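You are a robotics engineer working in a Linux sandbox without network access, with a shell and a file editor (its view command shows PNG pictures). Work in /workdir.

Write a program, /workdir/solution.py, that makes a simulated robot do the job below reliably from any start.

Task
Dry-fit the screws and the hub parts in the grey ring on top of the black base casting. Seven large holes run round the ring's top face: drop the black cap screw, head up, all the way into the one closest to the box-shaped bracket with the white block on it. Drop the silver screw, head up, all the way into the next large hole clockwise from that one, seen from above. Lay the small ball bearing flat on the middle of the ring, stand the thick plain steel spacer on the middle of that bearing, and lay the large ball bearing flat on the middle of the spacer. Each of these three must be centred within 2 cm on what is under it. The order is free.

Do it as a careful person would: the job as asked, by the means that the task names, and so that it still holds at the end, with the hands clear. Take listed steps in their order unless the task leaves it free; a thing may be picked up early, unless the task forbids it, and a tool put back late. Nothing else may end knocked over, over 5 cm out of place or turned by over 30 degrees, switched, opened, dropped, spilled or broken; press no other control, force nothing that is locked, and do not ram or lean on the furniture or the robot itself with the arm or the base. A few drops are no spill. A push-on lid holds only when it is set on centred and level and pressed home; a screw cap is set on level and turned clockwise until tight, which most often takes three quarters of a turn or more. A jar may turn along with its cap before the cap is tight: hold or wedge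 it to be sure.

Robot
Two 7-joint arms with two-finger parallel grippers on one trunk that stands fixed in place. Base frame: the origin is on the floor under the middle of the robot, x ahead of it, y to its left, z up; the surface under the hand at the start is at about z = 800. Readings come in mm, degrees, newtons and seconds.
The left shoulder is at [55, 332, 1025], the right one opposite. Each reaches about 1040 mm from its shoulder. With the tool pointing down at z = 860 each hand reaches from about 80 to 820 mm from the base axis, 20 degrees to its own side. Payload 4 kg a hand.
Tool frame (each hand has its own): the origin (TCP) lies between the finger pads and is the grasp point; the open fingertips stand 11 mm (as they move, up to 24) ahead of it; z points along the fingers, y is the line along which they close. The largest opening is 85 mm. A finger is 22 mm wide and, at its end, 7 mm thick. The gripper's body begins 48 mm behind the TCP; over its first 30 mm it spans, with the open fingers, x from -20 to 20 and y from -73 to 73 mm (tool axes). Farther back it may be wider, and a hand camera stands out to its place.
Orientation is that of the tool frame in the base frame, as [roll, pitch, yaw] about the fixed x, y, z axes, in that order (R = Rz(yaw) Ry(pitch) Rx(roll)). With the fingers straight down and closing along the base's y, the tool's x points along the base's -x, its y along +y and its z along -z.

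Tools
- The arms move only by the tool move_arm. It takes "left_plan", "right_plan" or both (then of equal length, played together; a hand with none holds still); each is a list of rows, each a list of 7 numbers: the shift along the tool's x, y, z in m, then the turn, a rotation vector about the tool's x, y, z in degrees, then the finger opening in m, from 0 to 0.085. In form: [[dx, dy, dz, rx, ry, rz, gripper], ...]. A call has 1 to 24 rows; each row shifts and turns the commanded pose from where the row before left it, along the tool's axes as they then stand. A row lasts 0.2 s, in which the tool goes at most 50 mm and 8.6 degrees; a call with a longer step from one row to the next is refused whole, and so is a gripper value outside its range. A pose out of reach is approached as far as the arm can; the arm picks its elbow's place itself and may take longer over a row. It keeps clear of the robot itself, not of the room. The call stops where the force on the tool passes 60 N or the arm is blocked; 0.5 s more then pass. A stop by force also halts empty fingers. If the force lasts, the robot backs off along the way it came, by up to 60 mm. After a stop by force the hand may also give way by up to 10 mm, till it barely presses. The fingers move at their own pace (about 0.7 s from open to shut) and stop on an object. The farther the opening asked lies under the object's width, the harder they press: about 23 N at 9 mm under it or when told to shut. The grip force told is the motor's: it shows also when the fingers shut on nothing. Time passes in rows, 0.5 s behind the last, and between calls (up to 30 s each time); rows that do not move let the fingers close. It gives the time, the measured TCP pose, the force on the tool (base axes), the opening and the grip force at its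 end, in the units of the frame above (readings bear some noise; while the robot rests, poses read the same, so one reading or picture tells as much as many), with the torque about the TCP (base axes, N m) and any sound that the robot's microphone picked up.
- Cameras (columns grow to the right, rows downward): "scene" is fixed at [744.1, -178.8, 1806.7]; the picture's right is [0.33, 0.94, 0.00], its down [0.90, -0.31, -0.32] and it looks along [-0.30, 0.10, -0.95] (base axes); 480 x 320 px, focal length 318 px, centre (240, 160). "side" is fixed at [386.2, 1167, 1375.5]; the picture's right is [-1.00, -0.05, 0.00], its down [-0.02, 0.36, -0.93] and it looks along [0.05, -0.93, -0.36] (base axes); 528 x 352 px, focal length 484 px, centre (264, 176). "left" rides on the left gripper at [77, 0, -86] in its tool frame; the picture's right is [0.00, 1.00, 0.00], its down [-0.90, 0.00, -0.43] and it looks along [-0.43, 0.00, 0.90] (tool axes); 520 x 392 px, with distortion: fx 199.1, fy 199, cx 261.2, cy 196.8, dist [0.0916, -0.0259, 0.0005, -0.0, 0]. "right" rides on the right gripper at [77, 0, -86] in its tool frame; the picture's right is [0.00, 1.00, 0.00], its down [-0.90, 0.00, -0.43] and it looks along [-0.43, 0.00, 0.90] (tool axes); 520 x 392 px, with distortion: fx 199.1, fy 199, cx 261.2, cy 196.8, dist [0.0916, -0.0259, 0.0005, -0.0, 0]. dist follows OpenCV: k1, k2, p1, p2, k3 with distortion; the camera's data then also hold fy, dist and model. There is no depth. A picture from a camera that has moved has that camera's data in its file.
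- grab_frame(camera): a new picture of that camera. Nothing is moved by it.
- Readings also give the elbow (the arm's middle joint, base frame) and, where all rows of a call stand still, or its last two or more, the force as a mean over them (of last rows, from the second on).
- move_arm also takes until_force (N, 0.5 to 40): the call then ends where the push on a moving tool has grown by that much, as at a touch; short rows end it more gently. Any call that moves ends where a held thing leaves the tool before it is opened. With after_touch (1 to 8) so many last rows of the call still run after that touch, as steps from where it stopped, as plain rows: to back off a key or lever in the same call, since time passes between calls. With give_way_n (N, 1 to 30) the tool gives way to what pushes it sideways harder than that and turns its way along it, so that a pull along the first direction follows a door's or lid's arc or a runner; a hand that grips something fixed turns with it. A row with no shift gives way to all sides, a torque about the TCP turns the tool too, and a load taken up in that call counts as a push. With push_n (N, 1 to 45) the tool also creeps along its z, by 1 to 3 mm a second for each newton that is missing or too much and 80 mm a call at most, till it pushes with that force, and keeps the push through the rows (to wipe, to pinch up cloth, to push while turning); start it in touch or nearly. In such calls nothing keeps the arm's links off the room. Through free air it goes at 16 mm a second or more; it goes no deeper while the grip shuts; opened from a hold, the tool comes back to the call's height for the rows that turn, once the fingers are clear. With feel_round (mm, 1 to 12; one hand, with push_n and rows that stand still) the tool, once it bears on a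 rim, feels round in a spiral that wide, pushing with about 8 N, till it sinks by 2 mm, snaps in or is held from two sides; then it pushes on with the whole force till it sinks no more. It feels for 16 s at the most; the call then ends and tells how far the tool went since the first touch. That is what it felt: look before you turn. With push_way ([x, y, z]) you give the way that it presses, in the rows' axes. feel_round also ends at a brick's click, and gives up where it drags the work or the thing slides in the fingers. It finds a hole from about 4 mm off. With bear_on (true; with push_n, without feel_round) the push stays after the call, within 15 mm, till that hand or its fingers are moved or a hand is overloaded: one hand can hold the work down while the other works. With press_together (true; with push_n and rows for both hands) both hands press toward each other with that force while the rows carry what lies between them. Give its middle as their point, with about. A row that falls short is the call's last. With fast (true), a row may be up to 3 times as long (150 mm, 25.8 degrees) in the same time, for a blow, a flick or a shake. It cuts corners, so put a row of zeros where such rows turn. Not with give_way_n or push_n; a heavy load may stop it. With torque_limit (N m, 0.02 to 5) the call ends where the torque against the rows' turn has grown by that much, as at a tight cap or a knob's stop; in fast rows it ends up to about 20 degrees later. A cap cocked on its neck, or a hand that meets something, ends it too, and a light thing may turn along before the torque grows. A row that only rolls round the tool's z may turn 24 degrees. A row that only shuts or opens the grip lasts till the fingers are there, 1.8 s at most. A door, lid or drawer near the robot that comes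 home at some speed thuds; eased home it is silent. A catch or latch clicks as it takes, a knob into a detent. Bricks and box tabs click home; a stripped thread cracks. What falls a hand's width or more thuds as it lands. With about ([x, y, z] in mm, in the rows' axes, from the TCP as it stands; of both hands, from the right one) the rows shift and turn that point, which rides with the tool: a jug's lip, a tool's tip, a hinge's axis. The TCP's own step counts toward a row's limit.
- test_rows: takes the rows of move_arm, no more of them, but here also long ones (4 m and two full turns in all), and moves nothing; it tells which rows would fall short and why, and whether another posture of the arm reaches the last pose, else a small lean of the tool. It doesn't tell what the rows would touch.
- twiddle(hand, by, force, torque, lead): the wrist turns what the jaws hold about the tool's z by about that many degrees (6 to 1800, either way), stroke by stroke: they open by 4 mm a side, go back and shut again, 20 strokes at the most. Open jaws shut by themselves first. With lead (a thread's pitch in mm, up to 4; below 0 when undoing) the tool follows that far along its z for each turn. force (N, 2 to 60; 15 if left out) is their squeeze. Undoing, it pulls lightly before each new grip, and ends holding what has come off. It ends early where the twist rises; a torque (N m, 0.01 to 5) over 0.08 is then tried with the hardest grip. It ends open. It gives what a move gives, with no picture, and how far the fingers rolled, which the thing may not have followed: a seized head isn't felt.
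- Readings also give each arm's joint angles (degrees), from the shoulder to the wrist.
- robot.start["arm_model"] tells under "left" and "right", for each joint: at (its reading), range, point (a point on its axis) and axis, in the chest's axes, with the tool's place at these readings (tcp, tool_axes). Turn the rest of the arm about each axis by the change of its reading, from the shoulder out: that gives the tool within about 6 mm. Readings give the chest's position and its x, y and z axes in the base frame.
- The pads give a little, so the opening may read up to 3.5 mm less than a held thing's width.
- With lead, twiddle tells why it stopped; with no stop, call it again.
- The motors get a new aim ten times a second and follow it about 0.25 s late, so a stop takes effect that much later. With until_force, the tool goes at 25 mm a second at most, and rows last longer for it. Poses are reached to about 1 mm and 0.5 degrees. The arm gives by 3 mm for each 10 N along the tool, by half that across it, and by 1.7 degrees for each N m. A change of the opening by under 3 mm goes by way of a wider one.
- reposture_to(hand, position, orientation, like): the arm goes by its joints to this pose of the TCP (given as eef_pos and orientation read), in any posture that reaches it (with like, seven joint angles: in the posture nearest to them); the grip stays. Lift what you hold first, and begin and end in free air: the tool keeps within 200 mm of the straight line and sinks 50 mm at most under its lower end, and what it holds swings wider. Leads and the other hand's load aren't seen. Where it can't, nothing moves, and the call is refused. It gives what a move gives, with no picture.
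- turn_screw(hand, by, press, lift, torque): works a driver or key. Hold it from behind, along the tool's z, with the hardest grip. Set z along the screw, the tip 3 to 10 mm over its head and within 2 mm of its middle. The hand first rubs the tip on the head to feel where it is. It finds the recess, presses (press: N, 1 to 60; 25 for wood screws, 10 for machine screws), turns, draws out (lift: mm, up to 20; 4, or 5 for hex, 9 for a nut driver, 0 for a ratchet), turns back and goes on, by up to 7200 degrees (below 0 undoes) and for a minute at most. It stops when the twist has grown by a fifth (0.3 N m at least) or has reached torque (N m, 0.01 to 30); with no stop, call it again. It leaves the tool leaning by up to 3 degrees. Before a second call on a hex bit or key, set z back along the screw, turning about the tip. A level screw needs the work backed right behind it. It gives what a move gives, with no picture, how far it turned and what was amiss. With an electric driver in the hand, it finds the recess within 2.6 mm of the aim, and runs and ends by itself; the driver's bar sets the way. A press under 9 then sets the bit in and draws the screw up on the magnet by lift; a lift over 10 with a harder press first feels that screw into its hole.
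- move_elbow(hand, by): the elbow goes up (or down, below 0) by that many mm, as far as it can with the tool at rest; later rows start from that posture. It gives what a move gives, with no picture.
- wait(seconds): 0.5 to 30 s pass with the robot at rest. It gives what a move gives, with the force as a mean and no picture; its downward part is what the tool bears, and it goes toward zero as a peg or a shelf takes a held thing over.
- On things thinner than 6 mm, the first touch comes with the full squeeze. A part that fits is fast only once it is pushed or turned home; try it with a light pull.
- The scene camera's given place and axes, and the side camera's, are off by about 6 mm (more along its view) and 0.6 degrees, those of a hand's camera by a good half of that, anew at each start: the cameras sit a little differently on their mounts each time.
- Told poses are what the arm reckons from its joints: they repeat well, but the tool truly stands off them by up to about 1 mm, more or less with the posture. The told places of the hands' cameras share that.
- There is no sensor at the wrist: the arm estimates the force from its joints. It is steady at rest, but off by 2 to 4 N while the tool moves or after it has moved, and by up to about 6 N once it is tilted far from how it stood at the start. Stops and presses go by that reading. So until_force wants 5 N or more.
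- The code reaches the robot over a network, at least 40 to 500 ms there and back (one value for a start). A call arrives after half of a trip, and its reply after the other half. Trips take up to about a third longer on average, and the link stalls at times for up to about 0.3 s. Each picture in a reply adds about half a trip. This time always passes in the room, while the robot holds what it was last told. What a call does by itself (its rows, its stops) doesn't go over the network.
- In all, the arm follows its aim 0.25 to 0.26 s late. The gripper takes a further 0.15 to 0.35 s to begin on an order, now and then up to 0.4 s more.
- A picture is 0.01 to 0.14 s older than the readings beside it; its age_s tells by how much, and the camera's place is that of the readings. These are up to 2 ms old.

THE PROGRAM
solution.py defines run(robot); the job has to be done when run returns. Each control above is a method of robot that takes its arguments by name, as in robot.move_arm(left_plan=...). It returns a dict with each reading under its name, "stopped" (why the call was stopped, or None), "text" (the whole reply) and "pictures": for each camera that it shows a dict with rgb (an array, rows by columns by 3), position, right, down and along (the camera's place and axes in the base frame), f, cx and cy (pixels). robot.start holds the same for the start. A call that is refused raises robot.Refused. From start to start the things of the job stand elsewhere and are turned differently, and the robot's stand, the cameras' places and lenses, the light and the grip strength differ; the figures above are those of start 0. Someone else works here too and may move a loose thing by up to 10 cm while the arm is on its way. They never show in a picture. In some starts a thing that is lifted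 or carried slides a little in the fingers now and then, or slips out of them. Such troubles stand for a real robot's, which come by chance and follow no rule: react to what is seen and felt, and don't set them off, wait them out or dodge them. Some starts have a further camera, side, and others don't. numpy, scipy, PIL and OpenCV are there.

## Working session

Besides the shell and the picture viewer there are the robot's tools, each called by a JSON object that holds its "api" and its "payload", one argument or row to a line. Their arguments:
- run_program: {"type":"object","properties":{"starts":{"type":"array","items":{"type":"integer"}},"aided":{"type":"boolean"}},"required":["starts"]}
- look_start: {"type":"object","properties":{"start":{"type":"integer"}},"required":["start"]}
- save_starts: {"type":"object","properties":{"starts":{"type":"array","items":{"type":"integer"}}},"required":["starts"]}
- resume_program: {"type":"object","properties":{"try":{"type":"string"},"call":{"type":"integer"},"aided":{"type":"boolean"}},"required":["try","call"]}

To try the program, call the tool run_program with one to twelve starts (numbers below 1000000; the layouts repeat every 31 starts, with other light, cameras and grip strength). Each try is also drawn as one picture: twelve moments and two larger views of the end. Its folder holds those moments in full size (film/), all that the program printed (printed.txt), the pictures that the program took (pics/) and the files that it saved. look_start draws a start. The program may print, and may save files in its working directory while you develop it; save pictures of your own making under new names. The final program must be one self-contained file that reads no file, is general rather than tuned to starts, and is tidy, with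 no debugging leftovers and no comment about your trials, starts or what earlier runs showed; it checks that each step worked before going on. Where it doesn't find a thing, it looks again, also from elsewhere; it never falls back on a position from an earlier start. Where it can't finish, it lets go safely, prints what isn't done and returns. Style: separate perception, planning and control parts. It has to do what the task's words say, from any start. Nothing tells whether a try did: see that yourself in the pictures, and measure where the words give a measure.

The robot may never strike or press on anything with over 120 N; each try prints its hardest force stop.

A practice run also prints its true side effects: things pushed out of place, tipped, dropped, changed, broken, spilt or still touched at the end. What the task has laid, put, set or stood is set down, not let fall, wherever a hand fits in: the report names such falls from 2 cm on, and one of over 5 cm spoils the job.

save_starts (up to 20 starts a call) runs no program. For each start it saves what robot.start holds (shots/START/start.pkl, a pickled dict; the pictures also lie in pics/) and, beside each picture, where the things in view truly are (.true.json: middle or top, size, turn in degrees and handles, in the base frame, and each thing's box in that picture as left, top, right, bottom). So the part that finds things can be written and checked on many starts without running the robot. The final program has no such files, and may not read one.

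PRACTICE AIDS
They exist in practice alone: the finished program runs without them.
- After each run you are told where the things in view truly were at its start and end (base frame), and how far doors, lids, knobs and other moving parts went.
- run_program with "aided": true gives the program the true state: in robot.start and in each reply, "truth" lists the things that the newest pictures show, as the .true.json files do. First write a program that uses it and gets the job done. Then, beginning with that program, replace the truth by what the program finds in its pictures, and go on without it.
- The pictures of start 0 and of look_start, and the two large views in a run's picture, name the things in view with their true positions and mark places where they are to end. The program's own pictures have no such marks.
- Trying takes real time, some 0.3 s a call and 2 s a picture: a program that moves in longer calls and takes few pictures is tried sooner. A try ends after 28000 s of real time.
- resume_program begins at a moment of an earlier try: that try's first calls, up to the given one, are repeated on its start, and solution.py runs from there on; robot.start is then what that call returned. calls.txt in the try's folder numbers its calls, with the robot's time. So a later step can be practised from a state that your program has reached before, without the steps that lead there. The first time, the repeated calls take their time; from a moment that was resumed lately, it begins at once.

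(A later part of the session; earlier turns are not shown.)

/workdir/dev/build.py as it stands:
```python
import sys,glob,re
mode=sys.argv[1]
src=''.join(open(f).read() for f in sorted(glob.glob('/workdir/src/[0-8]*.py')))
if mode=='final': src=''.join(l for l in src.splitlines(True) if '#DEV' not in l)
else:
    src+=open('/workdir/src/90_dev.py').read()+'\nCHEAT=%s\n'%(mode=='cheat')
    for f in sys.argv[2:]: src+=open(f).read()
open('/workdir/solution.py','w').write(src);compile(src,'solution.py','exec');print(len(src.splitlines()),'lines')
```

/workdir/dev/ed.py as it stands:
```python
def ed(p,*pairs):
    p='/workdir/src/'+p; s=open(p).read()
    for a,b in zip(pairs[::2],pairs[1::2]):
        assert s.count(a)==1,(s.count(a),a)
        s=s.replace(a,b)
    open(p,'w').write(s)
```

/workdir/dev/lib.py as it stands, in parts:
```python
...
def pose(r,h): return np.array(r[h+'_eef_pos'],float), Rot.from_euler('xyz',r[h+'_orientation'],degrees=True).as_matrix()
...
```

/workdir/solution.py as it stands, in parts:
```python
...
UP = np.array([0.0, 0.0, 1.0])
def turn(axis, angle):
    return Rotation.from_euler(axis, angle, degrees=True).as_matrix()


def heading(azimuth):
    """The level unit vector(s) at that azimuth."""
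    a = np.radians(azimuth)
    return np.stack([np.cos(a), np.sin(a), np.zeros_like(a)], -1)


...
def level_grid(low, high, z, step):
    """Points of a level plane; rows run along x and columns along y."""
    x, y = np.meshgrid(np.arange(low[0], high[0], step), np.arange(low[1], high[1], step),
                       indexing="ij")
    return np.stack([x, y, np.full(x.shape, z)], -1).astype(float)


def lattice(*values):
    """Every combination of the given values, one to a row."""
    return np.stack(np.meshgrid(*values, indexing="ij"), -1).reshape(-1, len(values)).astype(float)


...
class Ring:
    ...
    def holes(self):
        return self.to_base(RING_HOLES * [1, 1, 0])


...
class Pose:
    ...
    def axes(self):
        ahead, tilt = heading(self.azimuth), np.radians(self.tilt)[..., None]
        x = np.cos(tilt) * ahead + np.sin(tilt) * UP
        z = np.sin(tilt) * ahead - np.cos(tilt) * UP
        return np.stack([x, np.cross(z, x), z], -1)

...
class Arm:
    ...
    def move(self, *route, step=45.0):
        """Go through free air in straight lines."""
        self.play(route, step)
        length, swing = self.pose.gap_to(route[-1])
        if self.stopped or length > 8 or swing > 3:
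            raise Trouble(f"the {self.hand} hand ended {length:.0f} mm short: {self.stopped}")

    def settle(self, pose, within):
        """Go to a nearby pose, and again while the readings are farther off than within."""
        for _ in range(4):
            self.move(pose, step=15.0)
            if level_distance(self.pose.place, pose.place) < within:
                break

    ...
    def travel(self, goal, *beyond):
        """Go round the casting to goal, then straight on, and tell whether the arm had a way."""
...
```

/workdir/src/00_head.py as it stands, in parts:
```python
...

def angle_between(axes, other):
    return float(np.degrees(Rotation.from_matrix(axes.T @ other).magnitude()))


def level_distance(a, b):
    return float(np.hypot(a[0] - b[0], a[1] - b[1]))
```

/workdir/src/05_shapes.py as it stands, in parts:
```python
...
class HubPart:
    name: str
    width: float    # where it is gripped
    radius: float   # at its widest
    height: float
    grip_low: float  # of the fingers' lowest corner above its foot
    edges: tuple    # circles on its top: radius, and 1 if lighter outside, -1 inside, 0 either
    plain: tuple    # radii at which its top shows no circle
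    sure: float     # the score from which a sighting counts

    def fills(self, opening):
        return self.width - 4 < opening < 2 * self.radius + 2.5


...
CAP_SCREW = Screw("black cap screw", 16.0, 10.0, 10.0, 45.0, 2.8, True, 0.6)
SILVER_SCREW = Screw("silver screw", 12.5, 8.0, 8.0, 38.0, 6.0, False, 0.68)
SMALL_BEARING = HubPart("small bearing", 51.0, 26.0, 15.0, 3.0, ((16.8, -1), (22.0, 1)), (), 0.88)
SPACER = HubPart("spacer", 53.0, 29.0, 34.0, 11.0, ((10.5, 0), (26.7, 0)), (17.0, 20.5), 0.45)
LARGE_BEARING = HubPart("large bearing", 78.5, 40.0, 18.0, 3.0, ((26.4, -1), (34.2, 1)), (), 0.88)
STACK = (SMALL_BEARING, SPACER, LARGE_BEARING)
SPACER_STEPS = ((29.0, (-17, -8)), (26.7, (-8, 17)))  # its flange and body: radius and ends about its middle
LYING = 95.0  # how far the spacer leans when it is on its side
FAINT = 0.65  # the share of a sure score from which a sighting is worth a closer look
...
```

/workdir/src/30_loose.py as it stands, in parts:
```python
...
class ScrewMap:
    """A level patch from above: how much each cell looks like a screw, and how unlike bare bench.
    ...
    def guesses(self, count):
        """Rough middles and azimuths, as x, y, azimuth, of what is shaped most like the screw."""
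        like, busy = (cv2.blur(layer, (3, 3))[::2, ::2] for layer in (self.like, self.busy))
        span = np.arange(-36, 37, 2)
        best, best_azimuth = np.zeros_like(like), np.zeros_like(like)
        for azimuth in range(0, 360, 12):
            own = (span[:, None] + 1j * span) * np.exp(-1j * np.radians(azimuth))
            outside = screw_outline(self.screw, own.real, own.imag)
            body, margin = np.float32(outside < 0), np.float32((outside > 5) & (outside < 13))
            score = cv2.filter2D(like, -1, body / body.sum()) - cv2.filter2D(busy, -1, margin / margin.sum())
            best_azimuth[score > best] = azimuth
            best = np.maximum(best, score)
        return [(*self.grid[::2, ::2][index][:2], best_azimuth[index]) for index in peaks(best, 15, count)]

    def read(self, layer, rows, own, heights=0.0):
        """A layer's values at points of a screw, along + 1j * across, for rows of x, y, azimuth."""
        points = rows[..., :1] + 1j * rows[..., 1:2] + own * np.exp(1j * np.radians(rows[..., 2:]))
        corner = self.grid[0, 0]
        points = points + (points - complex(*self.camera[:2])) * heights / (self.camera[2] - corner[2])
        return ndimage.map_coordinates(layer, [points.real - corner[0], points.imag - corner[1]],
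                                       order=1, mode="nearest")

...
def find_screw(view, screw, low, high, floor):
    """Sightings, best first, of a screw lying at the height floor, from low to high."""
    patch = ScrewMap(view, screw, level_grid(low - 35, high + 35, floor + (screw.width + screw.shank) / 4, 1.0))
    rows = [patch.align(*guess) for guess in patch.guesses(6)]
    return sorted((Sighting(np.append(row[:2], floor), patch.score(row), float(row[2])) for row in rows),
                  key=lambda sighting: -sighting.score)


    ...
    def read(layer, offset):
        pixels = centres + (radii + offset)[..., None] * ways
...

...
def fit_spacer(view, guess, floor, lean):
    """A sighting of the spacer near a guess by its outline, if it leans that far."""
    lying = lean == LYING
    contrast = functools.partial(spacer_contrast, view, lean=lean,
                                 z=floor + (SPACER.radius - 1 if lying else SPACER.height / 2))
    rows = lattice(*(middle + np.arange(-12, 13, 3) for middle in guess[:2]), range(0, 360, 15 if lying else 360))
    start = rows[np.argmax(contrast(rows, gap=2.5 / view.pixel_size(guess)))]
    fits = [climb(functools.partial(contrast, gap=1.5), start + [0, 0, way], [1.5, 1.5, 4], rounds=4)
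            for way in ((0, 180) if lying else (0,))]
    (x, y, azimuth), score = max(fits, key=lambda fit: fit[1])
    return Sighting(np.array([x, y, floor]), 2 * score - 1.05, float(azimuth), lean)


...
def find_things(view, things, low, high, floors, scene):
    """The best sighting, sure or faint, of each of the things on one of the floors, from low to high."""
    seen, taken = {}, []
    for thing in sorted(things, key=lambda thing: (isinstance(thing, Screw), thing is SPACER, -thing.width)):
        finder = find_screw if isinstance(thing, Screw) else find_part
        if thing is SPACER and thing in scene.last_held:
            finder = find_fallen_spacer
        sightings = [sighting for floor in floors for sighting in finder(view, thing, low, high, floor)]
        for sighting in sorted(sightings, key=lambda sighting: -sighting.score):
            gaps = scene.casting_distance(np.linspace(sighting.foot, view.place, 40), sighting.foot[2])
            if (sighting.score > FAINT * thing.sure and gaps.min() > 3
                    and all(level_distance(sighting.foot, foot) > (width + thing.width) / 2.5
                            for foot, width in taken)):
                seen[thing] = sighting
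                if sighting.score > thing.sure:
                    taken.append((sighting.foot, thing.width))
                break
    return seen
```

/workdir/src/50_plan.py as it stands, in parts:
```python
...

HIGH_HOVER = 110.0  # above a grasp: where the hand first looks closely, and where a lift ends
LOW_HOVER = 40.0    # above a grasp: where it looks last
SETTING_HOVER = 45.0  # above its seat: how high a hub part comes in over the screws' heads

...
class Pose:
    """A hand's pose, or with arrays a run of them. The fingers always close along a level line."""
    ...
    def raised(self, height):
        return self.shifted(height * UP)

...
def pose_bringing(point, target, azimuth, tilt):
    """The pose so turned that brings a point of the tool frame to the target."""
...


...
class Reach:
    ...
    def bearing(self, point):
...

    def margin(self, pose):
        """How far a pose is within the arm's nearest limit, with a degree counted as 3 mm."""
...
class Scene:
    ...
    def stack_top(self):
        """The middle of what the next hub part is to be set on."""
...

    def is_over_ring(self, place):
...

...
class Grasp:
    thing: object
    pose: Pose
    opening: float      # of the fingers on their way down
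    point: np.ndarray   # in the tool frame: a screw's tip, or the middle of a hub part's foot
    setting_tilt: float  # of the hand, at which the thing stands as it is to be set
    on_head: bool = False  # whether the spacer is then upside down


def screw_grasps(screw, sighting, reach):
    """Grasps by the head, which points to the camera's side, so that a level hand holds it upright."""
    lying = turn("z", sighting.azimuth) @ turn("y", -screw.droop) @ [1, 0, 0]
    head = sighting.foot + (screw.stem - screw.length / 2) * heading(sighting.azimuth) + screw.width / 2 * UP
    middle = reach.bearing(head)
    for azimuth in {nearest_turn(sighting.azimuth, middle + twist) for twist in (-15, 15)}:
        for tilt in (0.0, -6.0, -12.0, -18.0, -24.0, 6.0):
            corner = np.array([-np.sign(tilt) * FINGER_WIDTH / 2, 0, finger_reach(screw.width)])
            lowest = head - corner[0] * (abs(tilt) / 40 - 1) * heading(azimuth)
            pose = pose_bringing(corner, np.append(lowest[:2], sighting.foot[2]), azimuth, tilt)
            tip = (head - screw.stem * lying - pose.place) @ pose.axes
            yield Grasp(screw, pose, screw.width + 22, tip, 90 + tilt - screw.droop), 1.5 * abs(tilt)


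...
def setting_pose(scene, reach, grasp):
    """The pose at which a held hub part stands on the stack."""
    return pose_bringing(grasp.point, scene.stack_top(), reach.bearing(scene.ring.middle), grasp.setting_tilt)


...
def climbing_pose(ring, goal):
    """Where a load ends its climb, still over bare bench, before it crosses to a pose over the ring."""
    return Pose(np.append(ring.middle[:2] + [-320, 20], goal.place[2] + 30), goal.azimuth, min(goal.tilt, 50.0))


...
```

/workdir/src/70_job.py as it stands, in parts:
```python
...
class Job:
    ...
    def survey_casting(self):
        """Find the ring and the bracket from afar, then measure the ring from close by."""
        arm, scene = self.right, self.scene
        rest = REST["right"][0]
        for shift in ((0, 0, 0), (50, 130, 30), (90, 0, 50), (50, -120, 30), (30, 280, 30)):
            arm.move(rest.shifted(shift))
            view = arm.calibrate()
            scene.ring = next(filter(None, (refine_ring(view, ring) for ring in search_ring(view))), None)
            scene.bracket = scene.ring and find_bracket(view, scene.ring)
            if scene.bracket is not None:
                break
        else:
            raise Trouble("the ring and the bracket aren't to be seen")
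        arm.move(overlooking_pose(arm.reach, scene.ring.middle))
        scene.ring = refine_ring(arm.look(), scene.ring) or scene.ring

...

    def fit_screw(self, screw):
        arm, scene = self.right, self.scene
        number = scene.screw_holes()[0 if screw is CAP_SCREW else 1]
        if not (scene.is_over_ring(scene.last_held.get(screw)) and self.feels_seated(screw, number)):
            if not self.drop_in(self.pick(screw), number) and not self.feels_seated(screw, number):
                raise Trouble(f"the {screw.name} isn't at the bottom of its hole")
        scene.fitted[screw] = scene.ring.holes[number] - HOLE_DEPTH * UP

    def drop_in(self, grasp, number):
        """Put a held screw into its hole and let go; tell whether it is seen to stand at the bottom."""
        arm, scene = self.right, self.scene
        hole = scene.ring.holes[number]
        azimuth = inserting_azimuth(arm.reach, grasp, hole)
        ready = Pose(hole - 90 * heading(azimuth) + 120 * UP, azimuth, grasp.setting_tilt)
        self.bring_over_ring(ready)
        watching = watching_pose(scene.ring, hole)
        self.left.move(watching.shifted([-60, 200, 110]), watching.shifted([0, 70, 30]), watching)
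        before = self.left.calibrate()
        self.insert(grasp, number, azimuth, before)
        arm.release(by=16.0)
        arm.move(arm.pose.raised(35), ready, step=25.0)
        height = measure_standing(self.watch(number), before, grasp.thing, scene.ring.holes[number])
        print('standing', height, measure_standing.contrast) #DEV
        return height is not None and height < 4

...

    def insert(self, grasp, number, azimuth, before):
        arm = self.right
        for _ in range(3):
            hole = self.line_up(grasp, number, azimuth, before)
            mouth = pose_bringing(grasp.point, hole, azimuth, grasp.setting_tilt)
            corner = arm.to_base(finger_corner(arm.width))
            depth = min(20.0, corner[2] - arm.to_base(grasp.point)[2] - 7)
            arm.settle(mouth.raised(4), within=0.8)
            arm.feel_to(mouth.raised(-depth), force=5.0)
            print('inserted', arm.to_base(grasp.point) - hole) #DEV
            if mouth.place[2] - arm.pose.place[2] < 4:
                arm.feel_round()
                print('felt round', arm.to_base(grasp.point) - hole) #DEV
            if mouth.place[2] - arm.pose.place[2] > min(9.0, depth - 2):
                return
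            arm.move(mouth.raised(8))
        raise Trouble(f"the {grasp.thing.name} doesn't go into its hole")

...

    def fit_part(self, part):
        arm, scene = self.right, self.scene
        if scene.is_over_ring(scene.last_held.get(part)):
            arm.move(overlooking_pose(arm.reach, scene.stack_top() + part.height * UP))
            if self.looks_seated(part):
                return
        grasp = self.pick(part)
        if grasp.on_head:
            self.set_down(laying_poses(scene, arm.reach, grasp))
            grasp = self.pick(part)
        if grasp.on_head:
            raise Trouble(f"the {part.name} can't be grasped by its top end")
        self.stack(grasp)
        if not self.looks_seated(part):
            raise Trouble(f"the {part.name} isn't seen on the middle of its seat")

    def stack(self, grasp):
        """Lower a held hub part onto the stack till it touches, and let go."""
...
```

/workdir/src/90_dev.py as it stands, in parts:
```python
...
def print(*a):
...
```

```bash
cd /workdir/dev && python - <<'EOF'
from ed import ed
ed('05_shapes.py','''SPACER_STEPS = ((29.0, (-17, -8)), (26.7, (-8, 17)))  # its flange and body: radius and ends about its middle
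''','''# The spacer's flange and body, each as its radius and its ends about the spacer's middle.
SPACER_STEPS = ((29.0, (-17, -8)), (26.7, (-8, 17)))
''','''    width: float    # where it is gripped
    radius: float   # at its widest
    height: float
    grip_low: float  # of the fingers' lowest corner above its foot
    edges: tuple    # circles on its top: radius, and 1 if lighter outside, -1 inside, 0 either
    plain: tuple    # radii at which its top shows no circle
    sure: float     # the score from which a sighting counts
''','''    width: float     # where it is gripped
    radius: float    # at its widest
    height: float
    grip_low: float  # the height of the fingers' lowest corner above its foot
    edges: tuple     # circles on its top: radius, and 1 if lighter outside, -1 inside, 0 either
    plain: tuple     # radii at which its top shows no circle
    sure: float      # the score from which a sighting counts
''')
ed('30_loose.py','''            score = cv2.filter2D(like, -1, body / body.sum()) - cv2.filter2D(busy, -1, margin / margin.sum())
''','''            score = (cv2.filter2D(like, -1, body / body.sum())
                     - cv2.filter2D(busy, -1, margin / margin.sum()))
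''','''    patch = ScrewMap(view, screw, level_grid(low - 35, high + 35, floor + (screw.width + screw.shank) / 4, 1.0))
''','''    z = floor + (screw.width + screw.shank) / 4
    patch = ScrewMap(view, screw, level_grid(low - 35, high + 35, z, 1.0))
''','''    rows = lattice(*(middle + np.arange(-12, 13, 3) for middle in guess[:2]), range(0, 360, 15 if lying else 360))
''','''    shifts = np.arange(-12, 13, 3)
    rows = lattice(guess[0] + shifts, guess[1] + shifts, range(0, 360, 15) if lying else (0,))
''','''    for thing in sorted(things, key=lambda thing: (isinstance(thing, Screw), thing is SPACER, -thing.width)):
''','''    plainest_first = (LARGE_BEARING, SMALL_BEARING, SPACER, CAP_SCREW, SILVER_SCREW)
    for thing in sorted(things, key=plainest_first.index):
''')
ed('50_plan.py','''    head = sighting.foot + (screw.stem - screw.length / 2) * heading(sighting.azimuth) + screw.width / 2 * UP
''','''    head = sighting.foot + turn("z", sighting.azimuth) @ [screw.stem - screw.length / 2, 0, screw.width / 2]
''','''    return pose_bringing(grasp.point, scene.stack_top(), reach.bearing(scene.ring.middle), grasp.setting_tilt)
''','''    azimuth = reach.bearing(scene.ring.middle)
    return pose_bringing(grasp.point, scene.stack_top(), azimuth, grasp.setting_tilt)
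''','''    return Pose(np.append(ring.middle[:2] + [-320, 20], goal.place[2] + 30), goal.azimuth, min(goal.tilt, 50.0))
''','''    place = np.append(ring.middle[:2] + [-320, 20], goal.place[2] + 30)
    return Pose(place, goal.azimuth, min(goal.tilt, 50.0))
''','''HIGH_HOVER = 110.0  # above a grasp: where the hand first looks closely, and where a lift ends
LOW_HOVER = 40.0    # above a grasp: where it looks last
''','''HIGH_HOVER = 110.0    # above a grasp: where the hand first looks closely, and where a lift ends
LOW_HOVER = 40.0      # above a grasp: where it looks last
''','''    opening: float      # of the fingers on their way down
    point: np.ndarray   # in the tool frame: a screw's tip, or the middle of a hub part's foot
    setting_tilt: float  # of the hand, at which the thing stands as it is to be set
''','''    opening: float         # of the fingers on their way down
    point: np.ndarray      # in the tool frame: a screw's tip, or the middle of a hub part's foot
    setting_tilt: float    # of the hand, at which the thing stands as it is to be set
''')
ed('70_job.py','''        arm, scene = self.right, self.scene
        if scene.is_over_ring(arm.pose.place):
            arm.move(arm.pose.raised(max(hover.place[2] - arm.pose.place[2], 0)), hover, *beyond, step=25.0)
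        elif not (arm.travel(climbing_pose(scene.ring, hover), hover, *beyond) or arm.travel(hover, *beyond)):
''','''        """Carry the load to a pose over the ring, and straight on through the poses beyond."""
        arm, scene = self.right, self.scene
        route = hover, *beyond
        if scene.is_over_ring(arm.pose.place):
            arm.move(arm.pose.raised(max(hover.place[2] - arm.pose.place[2], 0)), *route, step=25.0)
        elif not (arm.travel(climbing_pose(scene.ring, hover), *route) or arm.travel(*route)):
''','''            hole = scene.ring.holes[number]
            arm.settle(pose_bringing(grasp.point, hole + height * UP, azimuth, grasp.setting_tilt), within=3.0)
''','''            above = scene.ring.holes[number] + height * UP
            arm.settle(pose_bringing(grasp.point, above, azimuth, grasp.setting_tilt), within=3.0)
''')
EOF
cd ..; python dev/build.py final; python - <<'EOF'
import ast,collections,re
src=open('/workdir/solution.py').read(); t=ast.parse(src)
words=collections.Counter(re.findall(r'\w+',src))
for n in ast.walk(t):
    if isinstance(n,(ast.FunctionDef,ast.ClassDef)) and words[n.name]<2: print('unused def',n.name)
    if isinstance(n,ast.FunctionDef):
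        st={x.id for x in ast.walk(n) if isinstance(x,ast.Name) and isinstance(x.ctx,ast.Store)}|{a.arg for a in n.args.args}
        ld={x.id for x in ast.walk(n) if isinstance(x,ast.Name) and isinstance(x.ctx,ast.Load)}
        if st-ld-{'_','self'}: print(n.name,st-ld)
for n in t.body:
    if isinstance(n,ast.Assign):
        for x in ast.walk(n.targets[0]):
            if isinstance(x,ast.Name) and words[x.id]<2: print('unused',x.id)
L=src.split('\n')
for n in t.body:
    if isinstance(n,(ast.FunctionDef,ast.ClassDef)):
        i=min([n.lineno]+[d.lineno for d in n.decorator_list])-1
        if not(L[i-1]=='' and (L[i-2]=='' and L[i-3]!='' or L[i-2].startswith('#'))): print('blank',n.name)
print([ (i,len(l)) for i,l in enumerate(L) if len(l)>108], '\n\n\n\n' in src, repr(src[-80:]))
EOF
grep -n -i -E "print|truth|start [0-9]|DEV|pickle|open\(" solution.py
```

```text
1548 lines
unused def angle_between
fit_screw {'arm'}
[] False 'ne))\n    else:\n        print("Both screws and the three hub parts are fitted.")\n'
1520:                print(f"Trouble: {trouble}.")
1544:        print(f"Trouble: {trouble}.")
1546:        print("Not fitted:", ", ".join(thing.name for thing in job.undone))
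1548:        print("Both screws and the three hub parts are fitted.")
```

{"api": "run_program", "payload": {
  "starts": [1001,2014,3027,4040,5053,6066,7079,8092,9105,10118]
}}

```text
start 1001: the program ran to its end; ended at 303 s after 205 calls; force stops 0; side effects: none; picture: runs/021_start1001/film.png
truly, at the start (base frame, mm): cap screw middle [548.0, 101.0, 806.0], turned -90.0 degrees; front ring hole top [650.0, -150.0, 1108.0], turned -90.0 degrees; zinc screw middle [582.0, 200.0, 805.0], turned -90.0 degrees; front left ring hole top [685.0, -89.0, 1108.0], turned -90.0 degrees; small ball bearing middle [302.0, -62.0, 807.0], turned 28.0 degrees; gear ring face top [720.0, -150.0, 1134.0], turned -90.0 degrees; large steel spacer middle [346.0, 76.0, 817.0], turned -117.0 degrees; large ball bearing middle [301.0, 418.0, 809.0], turned 56.0 degrees; route card middle [590.0, 370.0, 801.0], turned -86.0 degrees; oil bottle cap middle [770.0, 240.0, 1003.0], turned -90.0 degrees; base casting middle [717.0, -150.0, 967.0], turned -90.0 degrees
truly, at the end (base frame, mm): cap screw middle [650.0, -149.0, 1131.0], turned -15.0 degrees; front ring hole top [650.0, -150.0, 1108.0], turned -90.0 degrees; zinc screw middle [685.0, -89.0, 1127.0], turned 35.0 degrees; front left ring hole top [685.0, -89.0, 1108.0], turned -90.0 degrees; small ball bearing middle [718.0, -150.0, 1131.0], turned -75.0 degrees; gear ring face top [720.0, -150.0, 1134.0], turned -90.0 degrees; large steel spacer middle [719.0, -150.0, 1156.0], turned -146.0 degrees; large ball bearing middle [719.0, -150.0, 1182.0], turned -1.0 degrees
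Both screws and the three hub parts are fitted.

start 2014: the program ran to its end; ended at 329 s after 218 calls; force stops 0; side effects: none; picture: runs/021_start2014/film.png
truly, at the start (base frame, mm): cap screw middle [498.0, 51.0, 806.0], turned -90.0 degrees; front ring hole top [600.0, -200.0, 1108.0], turned -90.0 degrees; zinc screw middle [532.0, 150.0, 805.0], turned -90.0 degrees; front left ring hole top [635.0, -139.0, 1108.0], turned -90.0 degrees; small ball bearing middle [382.0, -294.0, 807.0], turned -119.0 degrees; gear ring face top [670.0, -200.0, 1134.0], turned -90.0 degrees; large steel spacer middle [230.0, 218.0, 817.0], turned -152.0 degrees; large ball bearing middle [432.0, 257.0, 809.0], turned -84.0 degrees; route card middle [540.0, 320.0, 801.0], turned -86.0 degrees; base casting middle [667.0, -200.0, 967.0], turned -90.0 degrees; oil bottle cap middle [720.0, 190.0, 1003.0], turned -90.0 degrees; pin tray middle [493.0, 550.0, 812.0], turned -90.0 degrees; pre-inked stamp middle [700.0, 350.0, 834.0], turned -90.0 degrees; oil bottle middle [720.0, 190.0, 904.0], turned -90.0 degrees
truly, at the end (base frame, mm): cap screw middle [601.0, -200.0, 1131.0], turned -18.0 degrees; front ring hole top [600.0, -200.0, 1108.0], turned -90.0 degrees; zinc screw middle [636.0, -140.0, 1127.0], turned 33.0 degrees; front left ring hole top [635.0, -139.0, 1108.0], turned -90.0 degrees; small ball bearing middle [670.0, -199.0, 1131.0], turned -67.0 degrees; gear ring face top [670.0, -200.0, 1134.0], turned -90.0 degrees; large steel spacer middle [670.0, -199.0, 1156.0], turned 151.0 degrees; large ball bearing middle [671.0, -199.0, 1182.0], turned -132.0 degrees; base casting middle [667.0, -200.0, 967.0], turned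 -90.0 degrees
Trouble: the fingers shut to 0 mm, which isn't the small bearing's width.
Trouble: the large bearing has slipped out of the fingers.
Both screws and the three hub parts are fitted.

start 3027: the program ran to its end; ended at 285 s after 171 calls; force stops 0; side effects: none; picture: runs/021_start3027/film.png
truly, at the start (base frame, mm): cap screw middle [498.0, 51.0, 806.0], turned -90.0 degrees; front ring hole top [600.0, -200.0, 1108.0], turned -90.0 degrees; zinc screw middle [532.0, 150.0, 805.0], turned -90.0 degrees; front left ring hole top [635.0, -139.0, 1108.0], turned -90.0 degrees; small ball bearing middle [390.0, 112.0, 807.0], turned -73.0 degrees; gear ring face top [670.0, -200.0, 1134.0], turned -90.0 degrees; large steel spacer middle [287.0, 124.0, 817.0], turned -69.0 degrees; large ball bearing middle [419.0, 230.0, 809.0], turned 134.0 degrees; route card middle [540.0, 320.0, 801.0], turned -86.0 degrees; base casting middle [667.0, -200.0, 967.0], turned -90.0 degrees; oil bottle cap middle [720.0, 190.0, 1003.0], turned -90.0 degrees; pin tray middle [493.0, 550.0, 812.0], turned -90.0 degrees; pre-inked stamp middle [700.0, 350.0, 834.0], turned -90.0 degrees; oil bottle middle [720.0, 190.0, 904.0], turned -90.0 degrees
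truly, at the end (base frame, mm): cap screw middle [600.0, -201.0, 1131.0], turned -41.0 degrees; front ring hole top [600.0, -200.0, 1108.0], turned -90.0 degrees; zinc screw middle [635.0, -139.0, 1127.0], turned 31.0 degrees; front left ring hole top [635.0, -139.0, 1108.0], turned -90.0 degrees; small ball bearing middle [671.0, -200.0, 1131.0], turned -107.0 degrees; gear ring face top [670.0, -200.0, 1134.0], turned -90.0 degrees; large steel spacer middle [670.0, -199.0, 1156.0], turned -120.0 degrees; large ball bearing middle [670.0, -199.0, 1182.0], turned 84.0 degrees; base casting middle [667.0, -200.0, 967.0], turned -90.0 degrees
Both screws and the three hub parts are fitted.

start 4040: the program ran to its end; ended at 315 s after 162 calls; force stops 0; side effects: none; picture: runs/021_start4040/film.png
truly, at the start (base frame, mm): cap screw middle [548.0, 1.0, 806.0], turned -90.0 degrees; front ring hole top [650.0, -250.0, 1108.0], turned -90.0 degrees; zinc screw middle [582.0, 100.0, 805.0], turned -90.0 degrees; front left ring hole top [685.0, -189.0, 1108.0], turned -90.0 degrees; small ball bearing middle [352.0, 44.0, 807.0], turned 174.0 degrees; gear ring face top [720.0, -250.0, 1134.0], turned -90.0 degrees; large steel spacer middle [446.0, -10.0, 817.0], turned -26.0 degrees; large ball bearing middle [412.0, 138.0, 809.0], turned -110.0 degrees; route card middle [590.0, 270.0, 801.0], turned -86.0 degrees; pin tray middle [543.0, 500.0, 812.0], turned -90.0 degrees; base casting middle [717.0, -250.0, 967.0], turned -90.0 degrees
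truly, at the end (base frame, mm): cap screw middle [651.0, -250.0, 1131.0], turned -47.0 degrees; front ring hole top [650.0, -250.0, 1108.0], turned -90.0 degrees; zinc screw middle [685.0, -189.0, 1127.0], turned 39.0 degrees; front left ring hole top [685.0, -189.0, 1108.0], turned -90.0 degrees; small ball bearing middle [720.0, -249.0, 1131.0], turned 158.0 degrees; gear ring face top [720.0, -250.0, 1134.0], turned -90.0 degrees; large steel spacer middle [721.0, -248.0, 1156.0], turned -59.0 degrees; large ball bearing middle [722.0, -247.0, 1182.0], turned -156.0 degrees
Both screws and the three hub parts are fitted.

start 5053: the program ran to its end; ended at 291 s after 173 calls; force stops 0; side effects: none; picture: runs/021_start5053/film.png
truly, at the start (base frame, mm): cap screw middle [548.0, 101.0, 806.0], turned -90.0 degrees; front ring hole top [650.0, -150.0, 1108.0], turned -90.0 degrees; zinc screw middle [582.0, 200.0, 805.0], turned -90.0 degrees; front left ring hole top [685.0, -89.0, 1108.0], turned -90.0 degrees; small ball bearing middle [403.0, -136.0, 807.0], turned -53.0 degrees; gear ring face top [720.0, -150.0, 1134.0], turned -90.0 degrees; large steel spacer middle [460.0, 141.0, 817.0], turned 125.0 degrees; large ball bearing middle [339.0, 301.0, 809.0], turned -106.0 degrees; route card middle [590.0, 370.0, 801.0], turned -86.0 degrees; oil bottle cap middle [770.0, 240.0, 1003.0], turned -90.0 degrees; base casting middle [717.0, -150.0, 967.0], turned -90.0 degrees
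truly, at the end (base frame, mm): cap screw middle [650.0, -151.0, 1131.0], turned -18.0 degrees; front ring hole top [650.0, -150.0, 1108.0], turned -90.0 degrees; zinc screw middle [684.0, -90.0, 1127.0], turned 37.0 degrees; front left ring hole top [685.0, -89.0, 1108.0], turned -90.0 degrees; small ball bearing middle [718.0, -149.0, 1131.0], turned -7.0 degrees; gear ring face top [720.0, -150.0, 1134.0], turned -90.0 degrees; large steel spacer middle [718.0, -149.0, 1156.0], turned 90.0 degrees; large ball bearing middle [718.0, -149.0, 1182.0], turned -164.0 degrees
Both screws and the three hub parts are fitted.

start 6066: the program ran to its end; ended at 354 s after 191 calls; force stops 0; side effects: none; picture: runs/021_start6066/film.png
truly, at the start (base frame, mm): cap screw middle [498.0, 101.0, 806.0], turned -90.0 degrees; front ring hole top [600.0, -150.0, 1108.0], turned -90.0 degrees; zinc screw middle [532.0, 200.0, 805.0], turned -90.0 degrees; front left ring hole top [635.0, -89.0, 1108.0], turned -90.0 degrees; small ball bearing middle [333.0, -79.0, 807.0], turned 169.0 degrees; gear ring face top [670.0, -150.0, 1134.0], turned -90.0 degrees; large steel spacer middle [274.0, 308.0, 817.0], turned -102.0 degrees; large ball bearing middle [395.0, 173.0, 809.0], turned 116.0 degrees; route card middle [540.0, 370.0, 801.0], turned -86.0 degrees; oil bottle cap middle [720.0, 240.0, 1003.0], turned -90.0 degrees; base casting middle [667.0, -150.0, 967.0], turned -90.0 degrees; pin tray middle [493.0, 600.0, 812.0], turned -90.0 degrees; oil bottle middle [720.0, 240.0, 904.0], turned -90.0 degrees; pre-inked stamp middle [700.0, 400.0, 834.0], turned -90.0 degrees
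truly, at the end (base frame, mm): cap screw middle [600.0, -151.0, 1131.0], turned -17.0 degrees; front ring hole top [600.0, -150.0, 1108.0], turned -90.0 degrees; zinc screw middle [635.0, -90.0, 1127.0], turned 19.0 degrees; front left ring hole top [635.0, -89.0, 1108.0], turned -90.0 degrees; small ball bearing middle [670.0, -151.0, 1131.0], turned -148.0 degrees; gear ring face top [670.0, -150.0, 1134.0], turned -90.0 degrees; large steel spacer middle [670.0, -150.0, 1156.0], turned -157.0 degrees; large ball bearing middle [669.0, -150.0, 1182.0], turned 80.0 degrees; base casting middle [667.0, -150.0, 967.0], turned -90.0 degrees
Both screws and the three hub parts are fitted.

start 7079: the program ran to its end; ended at 298 s after 182 calls; force stops 0; side effects: none; picture: runs/021_start7079/film.png
truly, at the start (base frame, mm): cap screw middle [548.0, 51.0, 806.0], turned -90.0 degrees; front ring hole top [650.0, -200.0, 1108.0], turned -90.0 degrees; zinc screw middle [582.0, 150.0, 805.0], turned -90.0 degrees; front left ring hole top [685.0, -139.0, 1108.0], turned -90.0 degrees; small ball bearing middle [463.0, 15.0, 807.0], turned -168.0 degrees; gear ring face top [720.0, -200.0, 1134.0], turned -90.0 degrees; large steel spacer middle [327.0, 131.0, 817.0], turned 16.0 degrees; large ball bearing middle [398.0, 372.0, 809.0], turned -137.0 degrees; route card middle [590.0, 320.0, 801.0], turned -86.0 degrees; base casting middle [717.0, -200.0, 967.0], turned -90.0 degrees; pin tray middle [543.0, 550.0, 812.0], turned -90.0 degrees; oil bottle cap middle [770.0, 190.0, 1003.0], turned -90.0 degrees
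truly, at the end (base frame, mm): cap screw middle [651.0, -200.0, 1131.0], turned -21.0 degrees; front ring hole top [650.0, -200.0, 1108.0], turned -90.0 degrees; zinc screw middle [685.0, -140.0, 1127.0], turned 17.0 degrees; front left ring hole top [685.0, -139.0, 1108.0], turned -90.0 degrees; small ball bearing middle [719.0, -200.0, 1131.0], turned -169.0 degrees; gear ring face top [720.0, -200.0, 1134.0], turned -90.0 degrees; large steel spacer middle [719.0, -200.0, 1156.0], turned 3.0 degrees; large ball bearing middle [719.0, -201.0, 1182.0], turned 169.0 degrees
Both screws and the three hub parts are fitted.

start 8092: the program ran to its end; ended at 315 s after 172 calls; force stops 0; side effects: none; picture: runs/021_start8092/film.png
truly, at the start (base frame, mm): cap screw middle [498.0, 51.0, 806.0], turned -90.0 degrees; front ring hole top [600.0, -200.0, 1108.0], turned -90.0 degrees; zinc screw middle [532.0, 150.0, 805.0], turned -90.0 degrees; front left ring hole top [635.0, -139.0, 1108.0], turned -90.0 degrees; small ball bearing middle [350.0, 3.0, 807.0], turned 150.0 degrees; gear ring face top [670.0, -200.0, 1134.0], turned -90.0 degrees; large steel spacer middle [235.0, -47.0, 817.0], turned -113.0 degrees; large ball bearing middle [367.0, 319.0, 809.0], turned -109.0 degrees; route card middle [540.0, 320.0, 801.0], turned -86.0 degrees; base casting middle [667.0, -200.0, 967.0], turned -90.0 degrees; oil bottle cap middle [720.0, 190.0, 1003.0], turned -90.0 degrees; pin tray middle [493.0, 550.0, 812.0], turned -90.0 degrees; pre-inked stamp middle [700.0, 350.0, 834.0], turned -90.0 degrees; oil bottle middle [720.0, 190.0, 904.0], turned -90.0 degrees
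truly, at the end (base frame, mm): cap screw middle [600.0, -200.0, 1131.0], turned -33.0 degrees; front ring hole top [600.0, -200.0, 1108.0], turned -90.0 degrees; zinc screw middle [635.0, -139.0, 1127.0], turned 30.0 degrees; front left ring hole top [635.0, -139.0, 1108.0], turned -90.0 degrees; small ball bearing middle [670.0, -199.0, 1131.0], turned 156.0 degrees; gear ring face top [670.0, -200.0, 1134.0], turned -90.0 degrees; large steel spacer middle [670.0, -199.0, 1156.0], turned 120.0 degrees; large ball bearing middle [671.0, -198.0, 1182.0], turned -162.0 degrees; base casting middle [667.0, -200.0, 967.0], turned -90.0 degrees
Both screws and the three hub parts are fitted.

start 9105: the program ran to its end; ended at 275 s after 170 calls; force stops 0; side effects: none; picture: runs/021_start9105/film.png
truly, at the start (base frame, mm): cap screw middle [498.0, 101.0, 806.0], turned -90.0 degrees; front ring hole top [600.0, -150.0, 1108.0], turned -90.0 degrees; zinc screw middle [532.0, 200.0, 805.0], turned -90.0 degrees; front left ring hole top [635.0, -89.0, 1108.0], turned -90.0 degrees; small ball bearing middle [283.0, -45.0, 807.0], turned -79.0 degrees; gear ring face top [670.0, -150.0, 1134.0], turned -90.0 degrees; large steel spacer middle [232.0, 245.0, 817.0], turned -42.0 degrees; large ball bearing middle [427.0, 191.0, 809.0], turned -24.0 degrees; route card middle [540.0, 370.0, 801.0], turned -86.0 degrees; oil bottle cap middle [720.0, 240.0, 1003.0], turned -90.0 degrees; base casting middle [667.0, -150.0, 967.0], turned -90.0 degrees; pin tray middle [493.0, 600.0, 812.0], turned -90.0 degrees; oil bottle middle [720.0, 240.0, 904.0], turned -90.0 degrees; pre-inked stamp middle [700.0, 400.0, 834.0], turned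 -90.0 degrees
truly, at the end (base frame, mm): cap screw middle [600.0, -150.0, 1131.0], turned -23.0 degrees; front ring hole top [600.0, -150.0, 1108.0], turned -90.0 degrees; zinc screw middle [635.0, -89.0, 1127.0], turned 43.0 degrees; front left ring hole top [635.0, -89.0, 1108.0], turned -90.0 degrees; small ball bearing middle [671.0, -148.0, 1131.0], turned 176.0 degrees; gear ring face top [670.0, -150.0, 1134.0], turned -90.0 degrees; large steel spacer middle [671.0, -148.0, 1156.0], turned -99.0 degrees; large ball bearing middle [670.0, -148.0, 1182.0], turned -62.0 degrees; base casting middle [667.0, -150.0, 967.0], turned -90.0 degrees
Both screws and the three hub parts are fitted.

start 10118: the program ran to its end; ended at 304 s after 194 calls; force stops 0; side effects: none; picture: runs/021_start10118/film.png
truly, at the start (base frame, mm): cap screw middle [498.0, 51.0, 806.0], turned -90.0 degrees; front ring hole top [600.0, -200.0, 1108.0], turned -90.0 degrees; zinc screw middle [532.0, 150.0, 805.0], turned -90.0 degrees; front left ring hole top [635.0, -139.0, 1108.0], turned -90.0 degrees; small ball bearing middle [285.0, -131.0, 807.0], turned 17.0 degrees; gear ring face top [670.0, -200.0, 1134.0], turned -90.0 degrees; large steel spacer middle [281.0, 120.0, 817.0], turned -99.0 degrees; large ball bearing middle [265.0, 396.0, 809.0], turned -145.0 degrees; route card middle [540.0, 320.0, 801.0], turned -86.0 degrees; base casting middle [667.0, -200.0, 967.0], turned -90.0 degrees; oil bottle cap middle [720.0, 190.0, 1003.0], turned -90.0 degrees; pin tray middle [493.0, 550.0, 812.0], turned -90.0 degrees; pre-inked stamp middle [700.0, 350.0, 834.0], turned -90.0 degrees; oil bottle middle [720.0, 190.0,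 904.0], turned -90.0 degrees
truly, at the end (base frame, mm): cap screw middle [601.0, -200.0, 1131.0], turned -31.0 degrees; front ring hole top [600.0, -200.0, 1108.0], turned -90.0 degrees; zinc screw middle [634.0, -139.0, 1127.0], turned -8.0 degrees; front left ring hole top [635.0, -139.0, 1108.0], turned -90.0 degrees; small ball bearing middle [670.0, -199.0, 1131.0], turned 80.0 degrees; gear ring face top [670.0, -200.0, 1134.0], turned -90.0 degrees; large steel spacer middle [670.0, -199.0, 1156.0], turned -151.0 degrees; large ball bearing middle [670.0, -199.0, 1182.0], turned 156.0 degrees; base casting middle [667.0, -200.0, 967.0], turned -90.0 degrees
Both screws and the three hub parts are fitted.
```

View /workdir/runs/021_start2014/film.png

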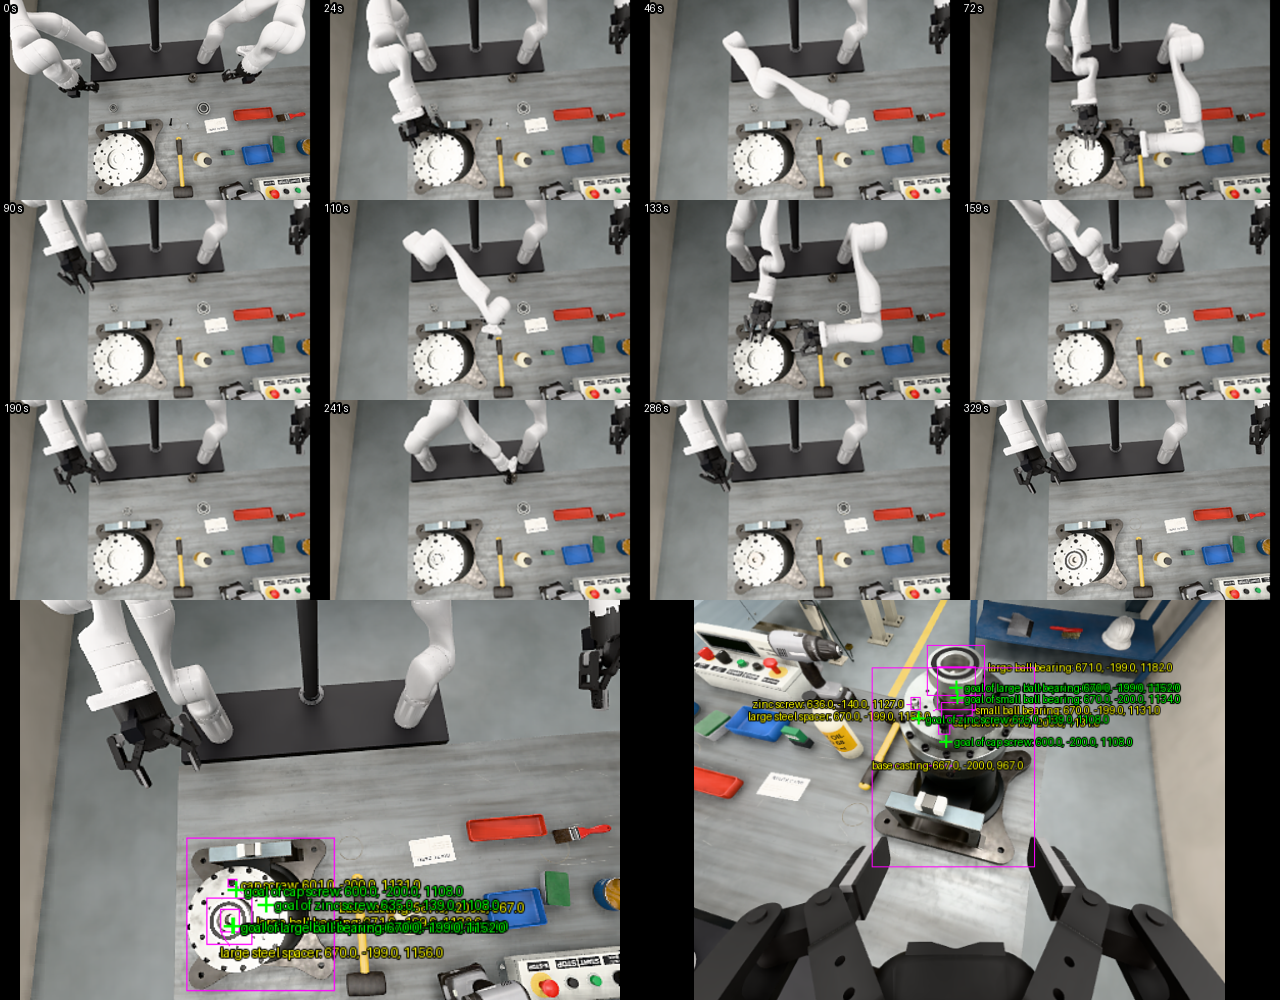

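```bash
cd /workdir && cp solution.py dev/solution_v1.py && cd dev && python - <<'EOF'
from ed import ed
ed('00_head.py','''def angle_between(axes, other):
    return float(np.degrees(Rotation.from_matrix(axes.T @ other).magnitude()))


''','')
ed('70_job.py','''    def fit_screw(self, screw):
        arm, scene = self.right, self.scene
''','''    def fit_screw(self, screw):
        """Fetch a screw and drop it into its hole, unless an earlier attempt has left it there."""
        scene = self.scene
''','''    def fit_part(self, part):
''','''    def fit_part(self, part):
        """Fetch a hub part and set it on the stack. A spacer held the wrong way up is regrasped."""
''','''    def insert(self, grasp, number, azimuth, before):
''','''    def insert(self, grasp, number, azimuth, before):
        """Lower a held screw into its hole as far as the fingers leave room."""
''')
EOF
cd ..; python dev/build.py dev
```

```text
1627 lines
```

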